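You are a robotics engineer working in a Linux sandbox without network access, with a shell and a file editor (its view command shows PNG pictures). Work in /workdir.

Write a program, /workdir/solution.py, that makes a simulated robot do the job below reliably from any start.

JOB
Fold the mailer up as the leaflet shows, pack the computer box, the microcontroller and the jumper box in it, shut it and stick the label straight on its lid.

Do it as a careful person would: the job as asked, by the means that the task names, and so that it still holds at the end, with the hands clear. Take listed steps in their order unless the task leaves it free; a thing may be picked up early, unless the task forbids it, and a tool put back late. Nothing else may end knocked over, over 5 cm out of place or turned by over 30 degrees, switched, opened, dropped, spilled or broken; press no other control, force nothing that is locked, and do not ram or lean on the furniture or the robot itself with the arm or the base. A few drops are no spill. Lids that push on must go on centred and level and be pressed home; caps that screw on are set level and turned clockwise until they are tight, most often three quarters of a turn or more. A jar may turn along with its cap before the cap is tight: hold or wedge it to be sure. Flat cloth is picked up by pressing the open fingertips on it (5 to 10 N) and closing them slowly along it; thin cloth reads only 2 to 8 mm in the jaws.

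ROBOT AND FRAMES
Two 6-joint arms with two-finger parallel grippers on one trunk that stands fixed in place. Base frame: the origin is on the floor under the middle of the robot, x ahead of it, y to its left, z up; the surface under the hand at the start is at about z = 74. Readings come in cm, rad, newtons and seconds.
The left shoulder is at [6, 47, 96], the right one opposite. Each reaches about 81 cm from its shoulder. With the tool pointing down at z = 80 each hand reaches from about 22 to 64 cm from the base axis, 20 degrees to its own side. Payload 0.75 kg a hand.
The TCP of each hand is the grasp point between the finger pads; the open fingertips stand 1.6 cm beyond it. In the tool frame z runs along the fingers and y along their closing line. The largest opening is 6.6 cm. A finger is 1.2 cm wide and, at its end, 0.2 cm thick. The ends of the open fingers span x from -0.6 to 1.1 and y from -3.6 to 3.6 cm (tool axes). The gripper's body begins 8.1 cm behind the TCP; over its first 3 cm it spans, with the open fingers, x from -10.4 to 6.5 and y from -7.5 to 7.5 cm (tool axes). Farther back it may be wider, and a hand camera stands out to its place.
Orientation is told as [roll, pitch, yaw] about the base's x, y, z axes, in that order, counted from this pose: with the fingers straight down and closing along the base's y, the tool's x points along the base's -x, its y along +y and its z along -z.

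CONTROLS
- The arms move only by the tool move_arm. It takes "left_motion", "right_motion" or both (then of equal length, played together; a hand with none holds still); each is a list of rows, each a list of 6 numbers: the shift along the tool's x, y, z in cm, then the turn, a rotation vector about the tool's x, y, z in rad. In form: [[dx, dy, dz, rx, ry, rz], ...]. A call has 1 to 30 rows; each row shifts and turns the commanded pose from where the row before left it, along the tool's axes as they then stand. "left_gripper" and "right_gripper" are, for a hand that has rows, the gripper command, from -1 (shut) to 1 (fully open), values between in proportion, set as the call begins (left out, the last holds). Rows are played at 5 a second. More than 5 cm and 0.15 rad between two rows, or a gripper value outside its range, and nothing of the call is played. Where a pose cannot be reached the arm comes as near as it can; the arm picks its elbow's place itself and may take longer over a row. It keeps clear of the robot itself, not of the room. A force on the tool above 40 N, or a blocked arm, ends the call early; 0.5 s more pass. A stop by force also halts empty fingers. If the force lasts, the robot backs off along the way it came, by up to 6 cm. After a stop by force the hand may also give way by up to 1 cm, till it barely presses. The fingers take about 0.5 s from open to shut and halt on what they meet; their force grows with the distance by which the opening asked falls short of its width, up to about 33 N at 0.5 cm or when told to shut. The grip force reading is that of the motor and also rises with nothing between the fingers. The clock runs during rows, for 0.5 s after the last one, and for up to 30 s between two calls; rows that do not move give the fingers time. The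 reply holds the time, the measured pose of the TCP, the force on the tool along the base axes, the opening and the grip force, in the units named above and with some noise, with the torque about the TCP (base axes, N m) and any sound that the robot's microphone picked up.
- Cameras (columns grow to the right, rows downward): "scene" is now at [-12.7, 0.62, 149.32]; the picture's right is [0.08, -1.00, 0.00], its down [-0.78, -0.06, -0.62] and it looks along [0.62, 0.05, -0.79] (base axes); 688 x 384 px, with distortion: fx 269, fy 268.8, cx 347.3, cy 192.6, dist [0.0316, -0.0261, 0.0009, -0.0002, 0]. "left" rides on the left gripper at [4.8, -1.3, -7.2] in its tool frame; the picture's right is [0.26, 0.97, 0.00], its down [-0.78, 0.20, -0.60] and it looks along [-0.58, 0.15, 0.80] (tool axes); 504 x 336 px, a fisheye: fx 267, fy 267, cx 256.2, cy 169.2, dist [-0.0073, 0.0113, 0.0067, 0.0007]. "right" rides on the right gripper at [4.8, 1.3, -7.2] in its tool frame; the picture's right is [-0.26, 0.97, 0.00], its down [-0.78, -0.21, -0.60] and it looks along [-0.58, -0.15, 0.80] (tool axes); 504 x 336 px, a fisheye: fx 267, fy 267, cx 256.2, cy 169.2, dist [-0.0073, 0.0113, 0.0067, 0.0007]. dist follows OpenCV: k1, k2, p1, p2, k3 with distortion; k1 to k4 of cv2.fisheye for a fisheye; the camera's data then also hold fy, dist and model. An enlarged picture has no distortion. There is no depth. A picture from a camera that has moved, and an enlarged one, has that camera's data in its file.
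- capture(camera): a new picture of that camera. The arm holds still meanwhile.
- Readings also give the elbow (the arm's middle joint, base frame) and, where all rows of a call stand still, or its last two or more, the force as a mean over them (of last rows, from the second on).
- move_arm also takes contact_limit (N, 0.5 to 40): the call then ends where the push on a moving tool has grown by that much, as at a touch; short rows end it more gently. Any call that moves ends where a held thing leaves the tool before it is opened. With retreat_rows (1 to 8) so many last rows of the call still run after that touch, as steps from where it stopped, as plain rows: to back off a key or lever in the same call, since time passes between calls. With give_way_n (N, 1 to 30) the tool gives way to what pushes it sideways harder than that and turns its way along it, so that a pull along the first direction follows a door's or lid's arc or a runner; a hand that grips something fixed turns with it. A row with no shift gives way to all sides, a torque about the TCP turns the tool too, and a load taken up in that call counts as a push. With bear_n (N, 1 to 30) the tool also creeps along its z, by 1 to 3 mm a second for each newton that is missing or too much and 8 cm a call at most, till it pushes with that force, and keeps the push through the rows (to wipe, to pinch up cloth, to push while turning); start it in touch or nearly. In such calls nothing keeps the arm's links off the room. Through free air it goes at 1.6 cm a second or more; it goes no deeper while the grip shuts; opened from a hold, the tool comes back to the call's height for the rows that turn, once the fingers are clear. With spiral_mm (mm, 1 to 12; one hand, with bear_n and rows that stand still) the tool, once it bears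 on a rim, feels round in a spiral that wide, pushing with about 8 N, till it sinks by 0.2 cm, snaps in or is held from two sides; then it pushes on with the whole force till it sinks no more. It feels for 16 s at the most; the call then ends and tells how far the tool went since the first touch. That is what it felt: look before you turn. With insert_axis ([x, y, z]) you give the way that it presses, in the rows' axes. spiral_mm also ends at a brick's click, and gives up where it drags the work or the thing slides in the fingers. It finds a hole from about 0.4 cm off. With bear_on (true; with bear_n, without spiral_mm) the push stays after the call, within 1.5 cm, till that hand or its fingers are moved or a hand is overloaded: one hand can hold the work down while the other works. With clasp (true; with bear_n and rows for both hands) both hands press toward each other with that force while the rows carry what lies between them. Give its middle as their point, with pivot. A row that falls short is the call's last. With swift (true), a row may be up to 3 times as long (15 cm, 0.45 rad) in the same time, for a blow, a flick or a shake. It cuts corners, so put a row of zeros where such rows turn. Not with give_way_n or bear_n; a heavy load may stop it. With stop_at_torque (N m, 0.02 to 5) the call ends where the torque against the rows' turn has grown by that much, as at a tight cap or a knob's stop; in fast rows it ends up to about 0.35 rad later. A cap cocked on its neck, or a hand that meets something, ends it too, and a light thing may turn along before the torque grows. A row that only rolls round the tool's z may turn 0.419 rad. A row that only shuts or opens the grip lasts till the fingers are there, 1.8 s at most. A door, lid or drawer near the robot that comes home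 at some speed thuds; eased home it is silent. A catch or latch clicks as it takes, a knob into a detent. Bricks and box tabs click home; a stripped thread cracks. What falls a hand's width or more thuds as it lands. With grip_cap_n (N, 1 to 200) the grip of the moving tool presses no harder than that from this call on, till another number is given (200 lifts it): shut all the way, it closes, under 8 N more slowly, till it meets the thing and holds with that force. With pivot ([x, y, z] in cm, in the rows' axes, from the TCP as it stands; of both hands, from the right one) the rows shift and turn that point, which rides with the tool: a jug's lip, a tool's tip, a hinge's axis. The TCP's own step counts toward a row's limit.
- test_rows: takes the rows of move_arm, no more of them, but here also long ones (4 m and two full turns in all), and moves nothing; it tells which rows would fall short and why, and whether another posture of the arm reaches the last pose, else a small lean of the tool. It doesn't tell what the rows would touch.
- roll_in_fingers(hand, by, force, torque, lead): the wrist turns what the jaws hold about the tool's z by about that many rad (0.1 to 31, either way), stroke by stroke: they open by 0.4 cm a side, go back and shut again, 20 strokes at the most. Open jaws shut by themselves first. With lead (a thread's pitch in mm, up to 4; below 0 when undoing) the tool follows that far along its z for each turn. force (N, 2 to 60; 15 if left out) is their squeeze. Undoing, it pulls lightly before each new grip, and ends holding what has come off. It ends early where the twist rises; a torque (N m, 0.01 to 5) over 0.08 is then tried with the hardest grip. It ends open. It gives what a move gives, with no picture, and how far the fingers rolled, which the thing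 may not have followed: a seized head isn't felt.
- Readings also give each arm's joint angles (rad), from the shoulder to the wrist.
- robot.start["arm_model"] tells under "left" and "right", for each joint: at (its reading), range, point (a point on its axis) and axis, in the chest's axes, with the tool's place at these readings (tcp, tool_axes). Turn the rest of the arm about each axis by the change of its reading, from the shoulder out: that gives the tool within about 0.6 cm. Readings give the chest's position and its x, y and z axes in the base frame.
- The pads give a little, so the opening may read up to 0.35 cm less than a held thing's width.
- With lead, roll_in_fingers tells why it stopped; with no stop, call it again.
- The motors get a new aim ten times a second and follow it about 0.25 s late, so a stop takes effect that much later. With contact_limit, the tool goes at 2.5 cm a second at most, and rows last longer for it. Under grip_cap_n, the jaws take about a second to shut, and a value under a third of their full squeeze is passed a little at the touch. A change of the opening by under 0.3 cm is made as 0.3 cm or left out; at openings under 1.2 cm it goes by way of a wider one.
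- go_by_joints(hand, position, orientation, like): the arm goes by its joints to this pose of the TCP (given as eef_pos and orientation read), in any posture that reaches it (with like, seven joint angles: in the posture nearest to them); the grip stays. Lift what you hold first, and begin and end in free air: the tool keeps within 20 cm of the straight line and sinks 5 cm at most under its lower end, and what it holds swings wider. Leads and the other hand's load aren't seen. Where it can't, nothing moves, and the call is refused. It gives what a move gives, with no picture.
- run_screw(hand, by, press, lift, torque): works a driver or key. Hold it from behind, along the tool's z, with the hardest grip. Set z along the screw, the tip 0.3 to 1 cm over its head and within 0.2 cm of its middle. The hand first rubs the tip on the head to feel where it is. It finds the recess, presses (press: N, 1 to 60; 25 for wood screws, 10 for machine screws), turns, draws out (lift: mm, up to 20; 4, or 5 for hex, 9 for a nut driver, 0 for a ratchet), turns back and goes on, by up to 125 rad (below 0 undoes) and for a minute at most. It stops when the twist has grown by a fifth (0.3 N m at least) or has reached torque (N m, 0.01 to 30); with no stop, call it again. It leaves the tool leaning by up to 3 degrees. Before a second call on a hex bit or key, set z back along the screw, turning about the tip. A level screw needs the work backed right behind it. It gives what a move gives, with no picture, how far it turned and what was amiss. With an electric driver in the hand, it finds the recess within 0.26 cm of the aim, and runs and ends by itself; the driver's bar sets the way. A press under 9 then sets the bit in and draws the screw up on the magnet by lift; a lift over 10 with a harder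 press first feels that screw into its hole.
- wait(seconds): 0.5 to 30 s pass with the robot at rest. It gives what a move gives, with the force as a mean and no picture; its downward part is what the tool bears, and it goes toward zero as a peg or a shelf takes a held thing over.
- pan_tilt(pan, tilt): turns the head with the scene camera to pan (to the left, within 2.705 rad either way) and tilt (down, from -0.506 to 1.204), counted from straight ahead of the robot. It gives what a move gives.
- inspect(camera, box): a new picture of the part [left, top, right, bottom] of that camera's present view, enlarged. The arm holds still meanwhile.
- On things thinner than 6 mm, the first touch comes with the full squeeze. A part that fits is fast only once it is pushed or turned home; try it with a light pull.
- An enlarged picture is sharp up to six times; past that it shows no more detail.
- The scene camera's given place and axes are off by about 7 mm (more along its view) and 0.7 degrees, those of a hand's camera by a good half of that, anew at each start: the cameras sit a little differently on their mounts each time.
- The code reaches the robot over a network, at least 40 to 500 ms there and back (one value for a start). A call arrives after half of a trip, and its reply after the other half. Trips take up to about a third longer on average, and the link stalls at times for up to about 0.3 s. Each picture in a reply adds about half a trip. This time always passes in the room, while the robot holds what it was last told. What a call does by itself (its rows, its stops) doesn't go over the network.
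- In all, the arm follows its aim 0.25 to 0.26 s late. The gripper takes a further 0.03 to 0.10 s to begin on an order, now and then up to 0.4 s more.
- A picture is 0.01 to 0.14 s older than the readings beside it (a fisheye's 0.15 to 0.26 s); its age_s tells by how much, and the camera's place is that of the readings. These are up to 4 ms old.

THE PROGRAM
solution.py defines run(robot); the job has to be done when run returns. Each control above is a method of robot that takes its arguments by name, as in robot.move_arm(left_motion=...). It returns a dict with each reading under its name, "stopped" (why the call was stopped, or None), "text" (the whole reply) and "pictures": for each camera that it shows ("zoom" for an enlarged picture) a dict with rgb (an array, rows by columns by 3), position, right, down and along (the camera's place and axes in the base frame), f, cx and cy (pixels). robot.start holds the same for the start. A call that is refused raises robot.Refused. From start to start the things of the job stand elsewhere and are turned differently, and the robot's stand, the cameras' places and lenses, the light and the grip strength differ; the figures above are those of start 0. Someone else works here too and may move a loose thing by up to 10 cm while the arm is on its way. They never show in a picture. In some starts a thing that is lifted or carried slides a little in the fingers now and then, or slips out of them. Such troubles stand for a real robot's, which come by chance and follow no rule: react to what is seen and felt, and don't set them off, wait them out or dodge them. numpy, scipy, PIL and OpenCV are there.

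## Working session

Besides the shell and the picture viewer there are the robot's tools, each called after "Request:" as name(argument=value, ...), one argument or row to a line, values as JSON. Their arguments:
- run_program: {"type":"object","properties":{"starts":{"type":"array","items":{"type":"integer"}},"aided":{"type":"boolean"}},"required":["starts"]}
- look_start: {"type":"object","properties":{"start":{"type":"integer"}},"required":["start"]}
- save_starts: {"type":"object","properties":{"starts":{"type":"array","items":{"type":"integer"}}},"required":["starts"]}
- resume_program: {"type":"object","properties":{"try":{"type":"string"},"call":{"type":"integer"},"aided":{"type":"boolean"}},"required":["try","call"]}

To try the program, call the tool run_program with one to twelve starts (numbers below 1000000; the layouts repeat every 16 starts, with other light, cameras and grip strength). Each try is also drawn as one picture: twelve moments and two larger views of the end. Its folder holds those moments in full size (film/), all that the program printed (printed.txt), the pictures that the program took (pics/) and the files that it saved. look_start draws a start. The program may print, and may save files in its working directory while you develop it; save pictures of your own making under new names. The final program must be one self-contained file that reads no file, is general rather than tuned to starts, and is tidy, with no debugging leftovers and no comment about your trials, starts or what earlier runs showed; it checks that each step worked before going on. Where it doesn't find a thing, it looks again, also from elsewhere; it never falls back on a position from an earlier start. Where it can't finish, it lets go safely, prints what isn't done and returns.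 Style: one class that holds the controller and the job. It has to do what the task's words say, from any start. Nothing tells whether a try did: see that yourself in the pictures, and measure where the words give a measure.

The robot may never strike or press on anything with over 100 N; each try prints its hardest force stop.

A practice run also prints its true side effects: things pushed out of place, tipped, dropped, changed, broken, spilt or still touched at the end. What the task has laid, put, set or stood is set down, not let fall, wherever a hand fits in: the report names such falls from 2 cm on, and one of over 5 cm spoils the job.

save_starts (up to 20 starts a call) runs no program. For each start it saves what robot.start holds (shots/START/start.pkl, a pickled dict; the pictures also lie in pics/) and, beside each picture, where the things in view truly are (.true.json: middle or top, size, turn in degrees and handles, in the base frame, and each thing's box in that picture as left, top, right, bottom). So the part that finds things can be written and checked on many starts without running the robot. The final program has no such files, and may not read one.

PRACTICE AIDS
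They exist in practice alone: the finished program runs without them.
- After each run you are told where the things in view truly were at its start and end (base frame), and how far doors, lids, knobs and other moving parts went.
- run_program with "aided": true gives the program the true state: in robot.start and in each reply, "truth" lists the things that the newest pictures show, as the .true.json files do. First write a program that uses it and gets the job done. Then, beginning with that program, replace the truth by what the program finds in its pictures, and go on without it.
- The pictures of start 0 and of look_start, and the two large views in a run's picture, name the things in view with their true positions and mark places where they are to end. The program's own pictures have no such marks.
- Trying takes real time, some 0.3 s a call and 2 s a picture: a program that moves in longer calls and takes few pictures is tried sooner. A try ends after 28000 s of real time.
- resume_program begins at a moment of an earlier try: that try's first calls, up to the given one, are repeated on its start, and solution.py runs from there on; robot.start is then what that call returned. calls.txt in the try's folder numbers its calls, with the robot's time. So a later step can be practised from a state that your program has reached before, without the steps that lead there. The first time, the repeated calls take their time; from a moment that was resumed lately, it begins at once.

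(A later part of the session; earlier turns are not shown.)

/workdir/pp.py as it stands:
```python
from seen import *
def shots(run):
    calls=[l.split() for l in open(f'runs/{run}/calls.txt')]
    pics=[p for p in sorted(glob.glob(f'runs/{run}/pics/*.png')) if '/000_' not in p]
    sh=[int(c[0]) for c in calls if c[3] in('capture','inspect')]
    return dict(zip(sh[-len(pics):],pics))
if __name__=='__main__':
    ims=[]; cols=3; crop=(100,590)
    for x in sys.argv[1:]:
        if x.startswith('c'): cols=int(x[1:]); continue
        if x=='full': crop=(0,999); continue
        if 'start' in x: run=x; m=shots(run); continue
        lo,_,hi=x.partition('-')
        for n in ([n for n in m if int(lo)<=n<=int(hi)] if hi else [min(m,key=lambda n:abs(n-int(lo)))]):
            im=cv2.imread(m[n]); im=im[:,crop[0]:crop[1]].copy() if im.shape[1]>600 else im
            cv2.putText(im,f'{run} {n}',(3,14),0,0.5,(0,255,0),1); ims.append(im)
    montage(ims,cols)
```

View /workdir/tmp/b.png

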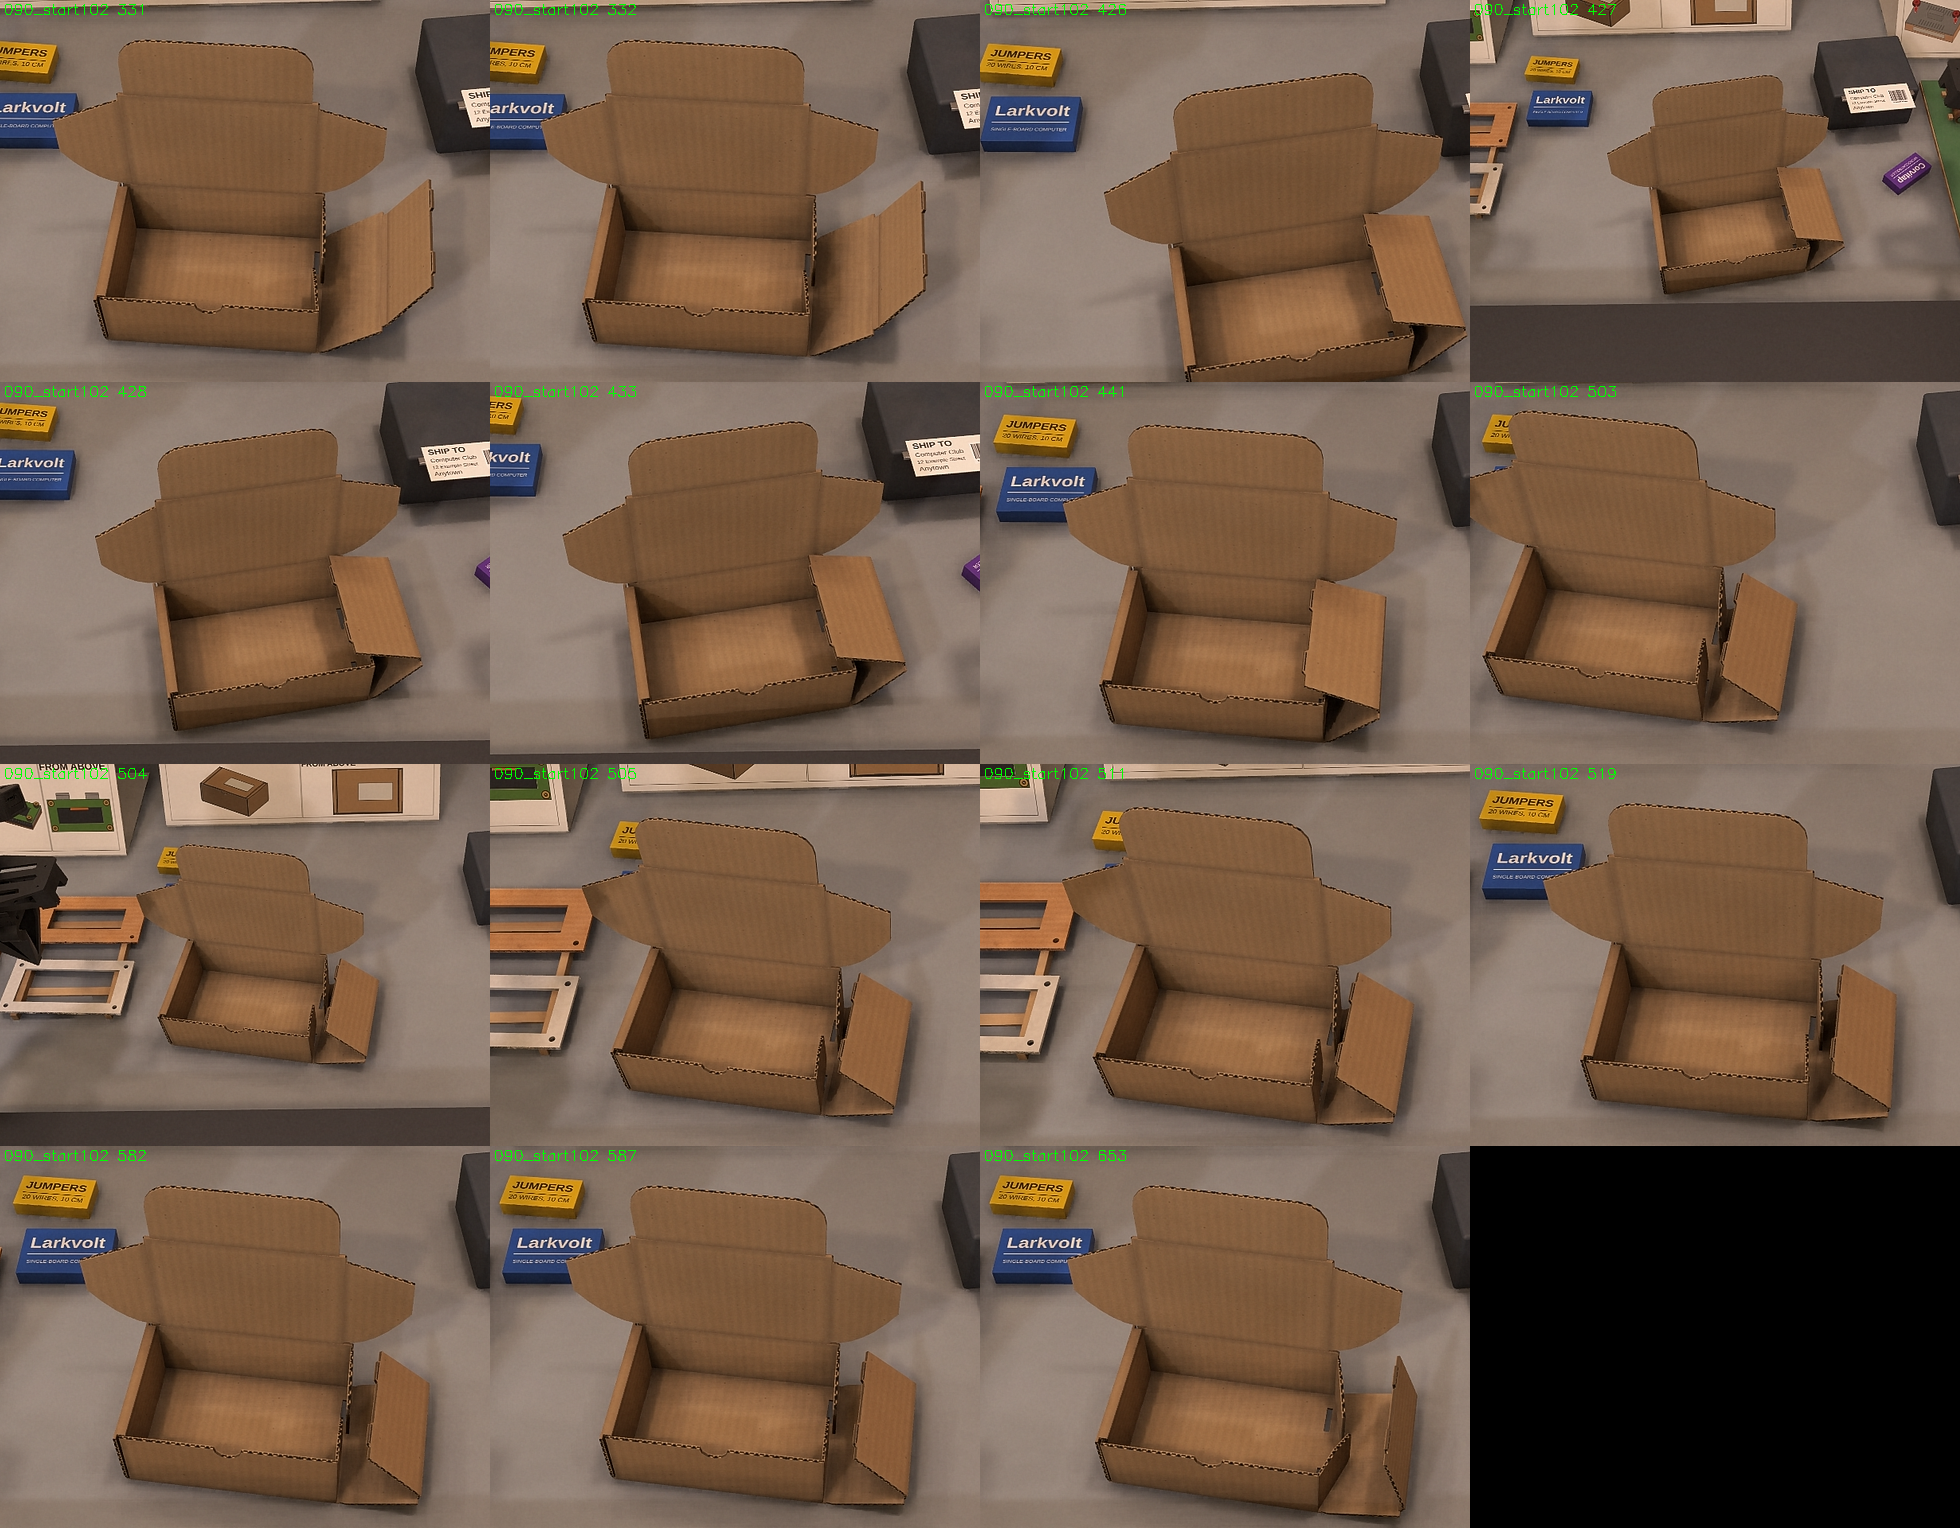

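```bash
cd /workdir && python3 pp.py c4 090_start106 218 326 370-420 089_start65 230 307 320 326 088_start62 255-300 && sed -n '335,420p' runs/090_start106/calls.txt | awk '{printf "%s:%.1f:%s ",$1,$2-p,substr($4,1,4); p=$2}'; echo; sed -n '232,310p' runs/089_start65/calls.txt | awk '{printf "%s:%.1f:%s ",$1,$2-p,substr($4,1,4); p=$2}'; echo; grep -A3 "NOTE 243" runs/089_start65/log.txt | head -2
```

```text
335:712.4:move 336:1.9:move 337:5.7:wait 338:2.0:move 339:2.0:move 340:1.3:move 341:1.3:move 342:1.3:move 343:1.3:move 344:2.3:move 345:1.4:move 346:2.1:move 347:0.9:move 348:1.9:move 349:1.3:move 350:1.8:move 351:0.9:move 352:1.9:move 353:1.3:move 354:1.1:move 355:0.9:move 356:1.9:move 357:1.3:move 358:2.0:move 359:0.9:move 360:2.1:move 361:1.3:move 362:1.3:move 363:0.9:move 364:2.0:move 365:1.3:move 366:1.1:move 367:0.9:move 368:1.9:move 369:1.3:move 370:1.7:move 371:1.0:move 372:1.9:move 373:1.3:move 374:1.7:move 375:0.9:move 376:1.9:move 377:1.3:move 378:1.3:move 379:1.0:move 380:1.9:move 381:1.3:move 382:1.3:move 383:0.9:move 384:1.9:move 385:1.3:move 386:1.3:move 387:0.9:move 388:2.0:move 389:1.3:move 390:1.1:move 391:0.9:move 392:2.1:move 393:1.3:move 394:1.3:move 395:0.9:move 396:2.0:move 397:1.3:move 398:1.6:move 399:0.9:move 400:1.9:move 401:1.3:move 402:1.3:move 403:0.9:move 404:1.4:move 405:1.3:move 406:1.3:move 407:2.3:move 408:1.5:move 409:7.3:move 410:1.5:move 411:1.5:move 412:4.0:move 413:0.2:insp 414:1.8:move 415:1.5:move 416:1.5:move 417:1.9:move 418:0.2:insp 419:4.2:move 420:1.9:move 
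232:530.3:move 233:1.7:move 234:2.9:move 235:2.0:move 236:1.6:move 237:2.1:move 238:5.9:wait 239:1.8:move 240:2.5:move 241:2.4:move 242:2.3:move 243:1.9:move 244:1.1:move 245:1.5:move 246:2.8:move 247:1.6:move 248:2.3:move 249:1.2:move 250:2.6:move 251:1.6:move 252:1.5:move 253:1.2:move 254:2.2:move 255:1.6:move 256:1.5:move 257:1.1:move 258:2.3:move 259:1.6:move 260:1.6:move 261:1.2:move 262:2.3:move 263:1.6:move 264:1.5:move 265:1.1:move 266:2.3:move 267:1.6:move 268:1.6:move 269:1.1:move 270:2.9:move 271:1.6:move 272:1.5:move 273:1.1:move 274:2.2:move 275:1.6:move 276:1.4:move 277:1.1:move 278:2.4:move 279:1.5:move 280:1.5:move 281:1.2:move 282:2.3:move 283:1.6:move 284:1.5:move 285:1.1:move 286:2.8:move 287:1.6:move 288:1.5:move 289:1.1:move 290:2.1:move 291:1.6:move 292:1.6:move 293:1.2:move 294:2.2:move 295:1.5:move 296:1.5:move 297:1.1:move 298:2.4:move 299:1.5:move 300:1.7:move 301:1.2:move 302:2.4:move 303:1.5:move 304:1.4:move 305:1.1:move 306:1.6:move 307:1.7:move 308:0.4:insp 309:1.8:move 310:0.5:insp 
   NOTE 243 glide:367<roll_side:1287 ['stopped in row 3 (left hand): the held thing left the tool; the commanded pose is now the measured one'] (array([ 0. , -0.4,  1.9]), array([ 1.1 ,  0.69,  1.61, -0.51,  0.47,  1.45]), array([34.75,  0.86, 77.76]))
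  [230-307] roll_side 1        M [35.1, -6.1] -9.0  {'Lfront ear': 89, 'Louter': 52, 'Lwall top': 59, 'Linner': 49}
```

View /workdir/tmp/b.png

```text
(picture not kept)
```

```bash
cd /workdir && grep -l "w\[.*roll" runs/*/log.txt | tail -20 | tr '\n' ' '; echo
```

```text
runs/078_start13/log.txt runs/078_start14/log.txt runs/078_start15/log.txt runs/078_start2/log.txt runs/078_start3/log.txt runs/078_start5/log.txt runs/078_start7/log.txt runs/078_start8/log.txt runs/079_start0/log.txt runs/079_start1/log.txt runs/079_start11/log.txt runs/079_start12/log.txt runs/079_start15/log.txt runs/079_start2/log.txt runs/079_start4/log.txt runs/079_start5/log.txt runs/079_start6/log.txt runs/079_start7/log.txt runs/079_start8/log.txt runs/079_start9/log.txt 
```

```bash
cd /workdir && cmp solution.py solution_090.py && echo same && wc -l solution.py && diff -r src src_090 && echo srcsame; grep -n "open(\|pickle\|truth\|imwrite\|np.save\|np.load" solution.py | head -20; grep -n "^class \|^def " solution.py
```

```text
same
1857 solution.py
srcsame
53:def panel_tree():
78:def vec(*values):
82:def unit(v):
86:def rot(v):
90:def rotvec(R):
94:def about(axis, degrees):
98:def sind(degrees):
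102:def cosd(degrees):
106:def lean(azimuth, tilt, roll=0):
111:def folded(panel, points, angles):
122:def slabs(angles):
127:def field(x0, x1, y0, y1):
131:def corners(name, pose):
137:def project(cam, points):
152:def shifted(cam, change, pivot=None):
159:def sample(image, pixels):
163:class Setback(Exception):
167:class MailerJob:
1856:def run(robot):
```

```bash
cd /workdir && cat src/f_fold.py
```

```text
    # ---- folding ----

    def prise(self, h, x, edge, length, top, steps):
        """Lift a flat flap by the friction of one fingertip against its cut edge. Returns the table's height as felt."""
        out, by, R = vec(0, h, 0), vec(0.35, 3.45 * h, 1.5), lean(-90 * h, 8, -90 * h)
        rim = vec(x, edge * h, 0)
        self.travel(h, self.way(rim + 1.2 * out + 3 * UP, R, by=by), 6.6)
        beside = rim + 0.8 * out
        self.move({h: [self.way(beside + 0.5 * UP, R, by=by), self.way(beside, R, -3 * UP, by)]}, speed=5, rest=1)
        table = float(np.clip(self.tip(h, by)[2], -0.4, 0.5))

        def at(angle, squeeze=0, down=0, gap=0):
            spoke = cosd(angle) * out + sind(angle) * UP
            return self.way(rim - length * out + (length + gap) * spoke + table * UP, R, -squeeze * spoke - down * UP, by)

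        self.move({h: [at(0, *forces) for forces in ((4, 3), (6, 3), (8, 4), (10, 5), (10, 4), (10, 3), (10, 3))]}, speed=4)
        self.move({h: [at(a, np.interp(a, [30, top], [10, 6])) for a in np.linspace(0, top, steps)]}, speed=5)
        self.move({h: [at(top), at(top, gap=2)]}, speed=10)
        return table

    def lift_ear(self, end):
        """Bend a left ear up a little, so that a finger gets under it."""
        self.pin(RIGHT, [((8 if end == BACK else -6, -3), lean(90, tilt, 90)) for tilt in (25, 15, 35, 45)], 0.5, 17)
        self.lean_on({RIGHT: vec(0, 3, -17)})
        table = self.prise(LEFT, 8.3 if end == BACK else -7.6, 13.65, 5.15, 55, 17)
        self.angles['ear', end, LEFT] = 25
        self.unpin(RIGHT)
        return table

    def raise_wall(self, end, table):
        """Take an end wall by its left ear and bend it so far over that it springs back to upright.

        Returns False, with nothing bent, if the fingers miss the ear."""
        if end == BACK:
            self.pin(RIGHT, [((x, -5), lean(azimuth, 41, 180)) for x in (-2.5, -1.7) for azimuth in (77, 84, 91, 98)], 4.5, 16)
            keys = [(0, 48, -9), (30, 42, 6), (55, 30, 20), (75, 10, 28), (88, -8, 30), (112, -25, 30), (150, -30, 30)]
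        else:
            self.pin(RIGHT, [((2.6, y), lean(0, 14, 180)) for y in (-4.5, -7, -9.5, -12)], 5, 16)
            keys = [(0, 48, -15), (30, 48, 5), (55, 34, 28), (75, 14, 42), (88, -4, 45), (100, -8, 45), (124, -24, 42),
                    (150, -32, 40)]
        keys = np.array(keys, float).T

        def at(wall, along=0, inward=0):
            ear, slant = np.interp(wall, keys[0], keys[1]), np.interp(wall, keys[0], keys[2])
            R = about('y', -end * wall) @ about('x', ear) @ about('z', -end * slant) @ lean(-90, 90, -90)
            point = folded(('ear', end, LEFT), (10.3 * end, 9.9, CARD / 2), {('wall', end): wall, ('ear', end, LEFT): ear})
            push = along * vec(-end * sind(wall), 0, cosd(wall)) - inward * vec(end * cosd(wall), 0, sind(wall))
            return self.way(point + table * UP, R, push, vec(0.35, 0, 1.5))

        def under(y, z, width=4.4):
            R = about('x', keys[1, 0]) @ about('z', -end * keys[2, 0]) @ lean(-90, 90, -90)
            return self.way((10.1 * end, y, table + z), R, by=vec(0.35, width / 2, 1.5))

        self.travel(LEFT, under(15.2, 3.5), 4.4, bend=-end)
        self.move({LEFT: [under(14.6, 0.75), under(12, 0.75), under(9.9, 0.8)]}, speed=5)
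        self.move({LEFT: under(9.7, 1.0, 2.2)}, speed=4, grip={LEFT: 2.2})
        self.move({LEFT: at(0)}, speed=2, rest=2, grip={LEFT: 0}, grip_cap_n=25)
        if self.width(LEFT) < 0.08:
            self.move({LEFT: [under(11, 1.5), under(15.2, 3.5)]}, grip={LEFT: 4.4}, grip_cap_n=200)
            self.unpin(RIGHT)
            return False
        self.move({LEFT: [at(*step) for step in ((10, 1), (20, 2), (30, 2.3), (42, 2.6), (55, 3), (65, 3.3, 1), (75, 3.6, 2),
                                                 (82, 3.9, 3), (88, 4.1, 4), (100, 4.7, 7), (110, 5.3, 10))]}, speed=4, rest=1)
        self.unpin(RIGHT, (0, -13, 4))
        self.move({LEFT: [at(124, 6.5, 8.5), at(135, 8.5, 8), at(148, 11, 7)]}, speed=4, rest=1)
        self.call('wait', seconds=15)
        self.move({LEFT: [at(135, 4.5, 6), at(124, 3, 6), at(112, 2.2, 6), at(100, 1.2, 5), at(88, 0.3, 2), at(86)]}, speed=8)
        self.move({LEFT: at(86)}, grip={LEFT: 3}, rest=1, grip_cap_n=200)
        self.move({LEFT: self.goal_way(LEFT, -7 * at(86)[1][:, 2])})
        self.angles.update({('wall', end): 86, ('ear', end, LEFT): 0})
        return True

    def hold_floor(self, h, brace=False):
        """Hold the mailer down by its floor. To brace, the hand also keeps both end walls from leaning inward."""
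        x, width = (-1.3, 4.4) if brace else (-2, 0)
        spots = [(4.7, 0), (4.4, 10)] if self.is_locked(h) else [(5.8, 8), (5.8, 18)]
        self.pin(h, [((x, y * h), lean(-90 * h, tilt, 180)) for y, tilt in spots], width, 14, entry=OVER_RIM)

    def draw_ear(self, h):
        """Reach over a back ear's upper edge and draw the ear out from under the lid's wing."""
        panel = 'ear', BACK, h
        first, (azimuth, tilt, roll) = self.angles.get(panel, 0), (-65, 55, -25) if h == LEFT else (35, 50, -15)

        def at(angle, gap=0.3, height=4.2, force=0):
            angles = {**self.angles, panel: angle}
            point, deeper = (folded(panel, (5.67 + height, 12.2 * h, z), angles) for z in (-gap, 1 - gap))
            return self.way(point, lean(azimuth, tilt - np.interp(angle, [40, 100], [0, 6]), roll), force * (deeper - point))

        self.travel(h, at(first, -2.5, 9), 0)
        self.move({h: [at(first, 0.6, 6.7), at(first, 1.3)]}, speed=5)
        self.move({h: [at(angle, 0.3, 4.2 + angle / 200, angle / 70) for angle in np.linspace(first, 102, 9)]}, speed=5, rest=8)
        self.move({h: [at(75, 0.5, 4.8), at(60, 0.8, 5), at(60, 0.8, 9)]})
        self.angles[panel] = 48

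    def fold_ear(self, h, end):
        """Push an ear in, so far that it springs back to square."""
        panel, by = ('ear', end, h), vec(-0.15 if end == BACK else 0.9, 0, 1.6)
        first = min(self.angles.get(panel, 0) - 5, 45)

        def at(angle, force=1, reach=3.7, gap=0.2):
            early = np.interp(angle, [0, 80] if end == FRONT else [45, 110], [1, 0])

            def point(gap, angle):
                return folded(panel, (end * (7.8 + 1.7 * early), (8.5 + reach) * h, -gap), {**self.angles, panel: angle})

            lead = angle + np.interp(angle, [90, 140], [0, 25])
            push = force * np.interp(angle, [0, 60, 125, 146], [0, 1.2, 2, 4.5]) * (point(0, lead) - point(1, lead))
            if end == FRONT:
                return self.way(point(gap + 0.8 * early, angle), lean(azimuth, 50 - 42 * early, -90 * h), push, by)
            return self.way(point(gap, angle), lean(azimuth, np.interp(angle, [100, 135], [44, 49]), -90 * h), push, by)

        for azimuth in (-90 * h, -84 * h, -78 * h):
            widest = [at(first, 0, 3.7, 1.3), at(80, 0, 4, 1.5), at(80, 0, 4.5, 3)]
            if (h, end) != (RIGHT, BACK) or self.clearance(h, widest) > 1.3:
                break
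        entry = at(first, 0, 3.7, 2.0 if end == FRONT else 1.3)
        self.travel(h, (entry[0] + (4 * UP if end == FRONT else -4.5 * entry[1][:, 2]), entry[1]), 0)
        self.move({h: entry})
        self.move({h: [at(angle) for angle in np.linspace(first, 146, 11)]}, speed=6, rest=1)
        self.call('wait', seconds=10)
        self.move({h: [at(angle, 0) for angle in (120, 95, 80)] + [at(80, 0, 4.5, 3)]}, speed=10)
        self.angles[panel] = 90

    def raise_side(self, h):
        """Get a finger under a side panel and stand its outer wall up."""
        table = self.prise(h, 0, 21.95, 6.5, 58, 17)
        self.angles.update({('top', h): 8, ('inner', h): 20})
        by, R = vec(0.35, 3.4 * h, 1.5), lean(-90 * h, 50, -90 * h)

        def at(outer, tilt, force=2.2, gap=0.1, along=1.4):
            angles = {('outer', h): outer, ('top', h): 7, ('inner', h): 30}
            return self.way(folded(('inner', h), (0, (15.83 + along) * h, -gap), angles), lean(-90 * h, tilt, -90 * h),
                            force * vec(0, -h * sind(outer + 15), cosd(outer + 15)), by)

        self.travel(h, self.way((0, 24 * h, 4.5), R, by=by), 6.6)
        under = [self.way((0, y * h, table + z), R, by=by) for y, z in ((23.4, 1.6), (22.3, 0.65), (17.4, 0.65))]
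        self.move({h: under}, speed=6)
        self.move({h: [at(5, 50), at(15, 48), at(30, 42), at(45, 34), at(60, 26), at(75, 18), at(88, 12)]}, speed=5, rest=1)
        self.move({h: [at(70, 18, 0), at(50, 22, 0, 0.3), at(35, 22, 0, 0.6), at(35, 22, 0, 1.5, 8)]}, speed=9)
        self.angles['outer', h] = 40

    def wall_point(self, end, angle, height, y, gap):
        return folded(('wall', end), (end * (5.67 + height), y, CARD / 2 - gap), {('wall', end): angle})

    def right_wall(self, h, end, top):
        """Push an end wall upright again, which its ear has levered outward."""
        def front(angle, height=5.0, force=0):
            return self.way(self.wall_point(FRONT, angle, height, 6.3 * h, 0.9), lean(-90 * h, 16, -90 * h), (force, 0, 0))

        def back(angle, y=10.5, gap=0.75):
            return self.way(self.wall_point(BACK, angle, 11.3, y * h, gap), lean(-90 * h, 55, -90 * h))

        first = min(self.angles['wall', end], 78)
        if end == FRONT:
            self.travel(h, front(first - 16, 9.5), 0)
            self.move({h: front(first - 16, 6)})
            self.move({h: [front(first), front(top - 4, force=2)]}, speed=5, rest=4)
            self.move({h: [front(68, 6), front(68, 10)]})
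        else:
            self.travel(h, back(first - 7, 16, 1.5), 0)
            self.move({h: back(first - 7, 10.5, 1.5)})
            self.move({h: [back(first + 5), back(88), back(top)]}, speed=6, rest=4)
            self.move({h: [back(85), back(74), back(74, 17)]})
        self.angles['wall', end] = 85

    def roll_side(self, h):
        """Roll a raised side over the ears, pinch it flat and press its tabs into the slots.

        The crease of the wall's top has to give before that of the inner wall, so the finger pushes close to it."""
        x, clicks, presses = -1, self.clicks, 0

        def at(outer, top, inner, along=0.9, force=0, tilt=None, twist=0, width=3.2, gap=0.1, inward=0):
            tilt = tilt or 42 + outer / 5
            angles = {('outer', h): outer, ('top', h): top, ('inner', h): inner}
            point, deeper = (folded(('inner', h), (x, (15.83 + along) * h, z), angles) for z in (-gap, 1 - gap))
            normal = (deeper - point) * [1, (deeper - point)[1] * h < 0, 1]
            return self.way(point, lean(-90 * h, tilt, -90 * h) @ about('y', twist), force * normal - vec(0, h * inward, 0),
                            vec(0.35, -h * width / 2, 1.5))

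        def astride(z, force=0):
            return self.way((x, 8.5 * h, z), lean(-90 * h, 0, -90 * h) @ about('y', -25), -force * UP, vec(0.35, 0, 1.5))

        def crest(z, force):
            return self.way((x, 7.4 * h, z), lean(-90 * h, 60, -90 * h), (0, -2.5 * h, -force), vec(0.35, -1.6 * h, 1.5))

        self.travel(h, at(40, 6, 22, 6, gap=4), 3.2)
        self.move({h: at(40, 6, 22, gap=1.5)})
        self.move({h: [at(48, 6, 22, force=1), at(62, 7, 23, force=1.5), at(76, 8, 24, force=2), at(90, 10, 26, force=3)]},
                  speed=5, rest=1)
        self.move({h: [at(90, 18, 32, force=7), at(90, 32, 38, force=11)]}, speed=1.5, rest=1)
        self.move({h: at(90, 50, 45, force=13, inward=1)}, speed=1.5, rest=1)
        self.move({h: crest(6.3, 19)}, speed=1.5, rest=3)
        self.call('wait', seconds=5)
        self.move({h: crest(7.3, 0)}, speed=4)
        widths = [4.8, 5.0, 5.0, 4.5, 3.7]
        ways = [at(90, 55, 48, 3, 0, 35, -12, 4.8, 0.3, 2), at(90, 62, 55, 3.7, 3, 29, -15, 5.0, 0, 2),
                at(90, 72, 60, 4.6, 3, 21, -21, 5.0, 0, 2), at(90, 80, 66, 5.3, 3, 11, -25, 4.5, 0, 2), astride(1.7, -1)]
        for q, way, width in zip(self.past_straight_wrist(h, ways), ways, widths):
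            self.glide(h, q, way[2], grip={h: width}, grip_cap_n=12)
        for _ in range(15):
            self.set_grip(h, 0, 12)
            self.set_grip(h, 0, rows=3)
            if self.width(h) < 1.15:
                self.move({h: [astride(1.7, 12), astride(1.5, 17)]}, speed=1, rest=3)
                self.move({h: astride(1.7)})
                presses += 1
                if self.clicks - clicks >= 2 or presses == 6:
                    break
            self.set_grip(h, self.width(h) + 0.7, rows=2)
            self.move({h: astride(1.7, -1)})
        self.set_grip(h, 2.5, rows=3)
        self.move({h: astride(8.5)})
        self.angles.update({('outer', h): 90, ('top', h): 90, ('inner', h): 90, ('wall', BACK): 88, ('wall', FRONT): 88})

    def seat_side(self, h):
        """Press the top of a locked side wall level."""
        def at(z, force=0):
            return self.way((-1, 8.2 * h, z), lean(-90 * h, 0, -90 * h) @ about('y', -25), -force * UP, vec(0.35, 0, 1.6))

        self.move({h: at(8.5)}, grip={h: 0}, rest=2)
        self.move({h: [at(7.3), at(6.9, 3), at(6.8, 14)]}, speed=3, rest=2)
        self.move({h: [at(6.9), at(9)]})
```

```bash
cd /workdir && cat src/j_job.py
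```

```text
    # ---- the job ----

    def persist(self, step, *arguments, tries=4):
        """Do a step; after a setback, a refused call or a fit that fails, clear the hands and do it again."""
        for attempt in range(tries):
            try:
                return step(*arguments)
            except self.troubles as trouble:
                print(f'setback: {trouble}')
                if attempt == tries - 1:
                    raise
                self.clear_hands()

    def clear_hands(self):
        """Let go of whatever the hands pinch or press on and take them away."""
        for h in NAME:
            try:
                self.lean_on({h: 0 * UP})
                self.move({h: self.goal_way(h)}, rest=2, grip={h: min(6.6, self.width(h) + 1.2)}, grip_cap_n=200)
                if self.tip(h)[2] < 15:
                    self.move({h: self.goal_way(h, 3 * UP - 4 * self.pose(h)[1][:, 2])})
            except self.troubles:
                self.resync(h)
            for withdraw in (self.park, self.jump):
                try:
                    withdraw(h)
                    break
                except self.troubles as trouble:
                    print(f'setback: {trouble}')

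    def survey(self):
        self.calibrate()
        for name in ITEMS + ['label']:
            self.find(name)
        self.find_strip()
        self.choose_work_place()

    def move_aside(self, name):
        if name not in self.things or self.parking_spot(name) is not None:
            self.find(name)
            spot = self.parking_spot(name)
            if spot is not None:
                self.carry(name, spot, height=2.8)
                self.find(name)

    def stand_wall(self, end):
        ear, wall = ('ear', end, LEFT), ('wall', end)
        for lifted in (end, -end):
            if not self.angles.get(('wall', lifted)) and self.angles.get(('ear', lifted, LEFT), 0) < 9:
                self.settle()
                self.table[lifted] = self.lift_ear(lifted)
        self.settle({ear: (0, 40)})
        if not self.angles.get(wall) and not self.raise_wall(end, self.table[end]):
            self.angles[ear] = 0
            raise Setback('the fingers missed an ear')
        self.settle({wall: (0, 100), ear: (-30, 30)}, slack=9)
        if self.angles[wall] < 60:
            self.angles.update({wall: 0, ear: 0})
            raise Setback('an end wall did not stay up')

    def turn_ears_in(self, h):
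        ears = [('ear', end, h) for end in (BACK, FRONT)]
        doubtful = {('wall', BACK): (60, 95), ears[0]: (-45, 100), ears[1]: (0, 0)}
        self.settle(doubtful)
        for _ in range(3):
            self.hold_floor(-h, brace=not self.is_locked(-h))
            if self.angles[ears[0]] < 28:
                self.draw_ear(h)
            for ear in ears:
                if self.angles[ear] < 77:
                    self.fold_ear(h, ear[1])
            self.unpin(-h, OVER_RIM)
            self.settle(doubtful, slack=1.5)
            if min(self.angles[ear] for ear in ears) >= 77:
                return
        raise Setback('the ears did not stay in')

    def stand_side(self, h):
        doubtful = {('outer', h): (0, 60), ('inner', h): (0, 60)}
        self.settle(doubtful, slack=1.5)
        if self.angles['outer', h] < 20:
            self.hold_floor(-h)
            self.raise_side(h)
            self.unpin(-h, OVER_RIM)
            self.settle(doubtful, slack=9)
        if self.angles['outer', h] < 20:
            raise Setback('a side panel did not come up')

    def lock_side(self, h):
        self.settle(slack=3)
        self.hold_floor(-h)
        for top in (99, 103, 107):
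            leaning = [end for end in (FRONT, BACK) if self.angles['wall', end] < 82]
            for end in leaning:
                self.right_wall(h, end, top)
            if leaning:
                self.park(h)
                self.locate({('wall', BACK): (60, 95)})
        self.roll_side(h)
        self.seat_side(h)
        self.park(h)
        self.unpin(-h, OVER_RIM)
        self.settle({('outer', h): (45, 90)}, slack=9)
        if self.angles['outer', h] < 75:
            self.angles.update({('top', h): 50, ('inner', h): 58})
            raise Setback('the tabs of a side did not stay in their slots')
        self.angles['outer', h] = 90

    def pack(self, name):
        self.settle(slack=1.5)
        if name in self.things or not self.is_packed(name):
            x, y, z, side = SLOTS[name]
            slot = vec(*self.to_world((x, y, z)), self.place[2])
            for _ in range(3):
                if self.plan_carry(name, self.find(name), slot, side):
                    break
                self.drag_clear(name, slot, side)
            else:
                self.find(name)
            self.carry(name, slot, side, entry=4.5)
            self.settle(slack=9)
            if not self.is_packed(name):
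                raise Setback(f'the {name} is not in the mailer')
        self.packed.add(name)

    def turn_wing_in(self, h):
        self.settle({('wing', h): (-30, 100)}, slack=1.5)
        self.hold_goods(-h)
        self.fold_wing(h)
        self.park(h)
        self.unpin(-h, (-0.5, 0, 7))
        self.settle({('wing', h): (0, 100)}, slack=9)
        if self.angles['wing', h] < 75:
            raise Setback('a wing did not stay in')

    def shut(self):
        self.settle(slack=1.5 if self.angles.get('lid', 0) < 30 else 9)
        self.hold_wall(RIGHT)
        self.locate()
        lid = self.angles.get('lid', 0)
        if self.angles.get('tuck', 0) < 20 or 15 < lid < 65:
            self.crease_tuck()
            self.locate({'lid': (0, 30)} if lid else None)
        self.shut_lid()
        self.settle({'lid': (0, 90)}, slack=9)
        self.see_lid()
        if self.angles['lid'] < 85:
            raise Setback('the lid did not stay shut')

    def stick_label(self):
        self.settle(slack=2.5)
        self.find('label')
        self.peel_label()
        self.locate()
        self.lay_label()
        self.settle(slack=9)

    def steps(self):
        """The job's steps in order: what each achieves, the method and its arguments."""
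        sides = [('folding the ears in', self.turn_ears_in), ('raising the side', self.stand_side),
                 ('locking the side', self.lock_side)]
        return [('finding the things', self.survey),
                *[(f'moving the {name} out of the way', self.move_aside, name) for name in ITEMS[::-1]],
                ('standing the back wall up', self.stand_wall, BACK), ('standing the front wall up', self.stand_wall, FRONT),
                *[(f'{what} on the {NAME[h]}', step, h) for h in NAME for what, step in sides],
                *[(f'packing the {name}', self.pack, name) for name in ITEMS],
                *[(f'folding the {NAME[h]} wing', self.turn_wing_in, h) for h in NAME],
                ('shutting the lid', self.shut), ('sticking the label on', self.stick_label)]

    def run(self):
        steps = self.steps()
        for index, (_, step, *arguments) in enumerate(steps):
            try:
                self.persist(step, *arguments)
            except self.troubles:
                self.clear_hands()
                print('Not done:', '; '.join(what for what, *_ in steps[index:]))
                return
        print('The job is done.' if self.label_is_on() else 'Not done: the label does not show straight on the lid.')
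```

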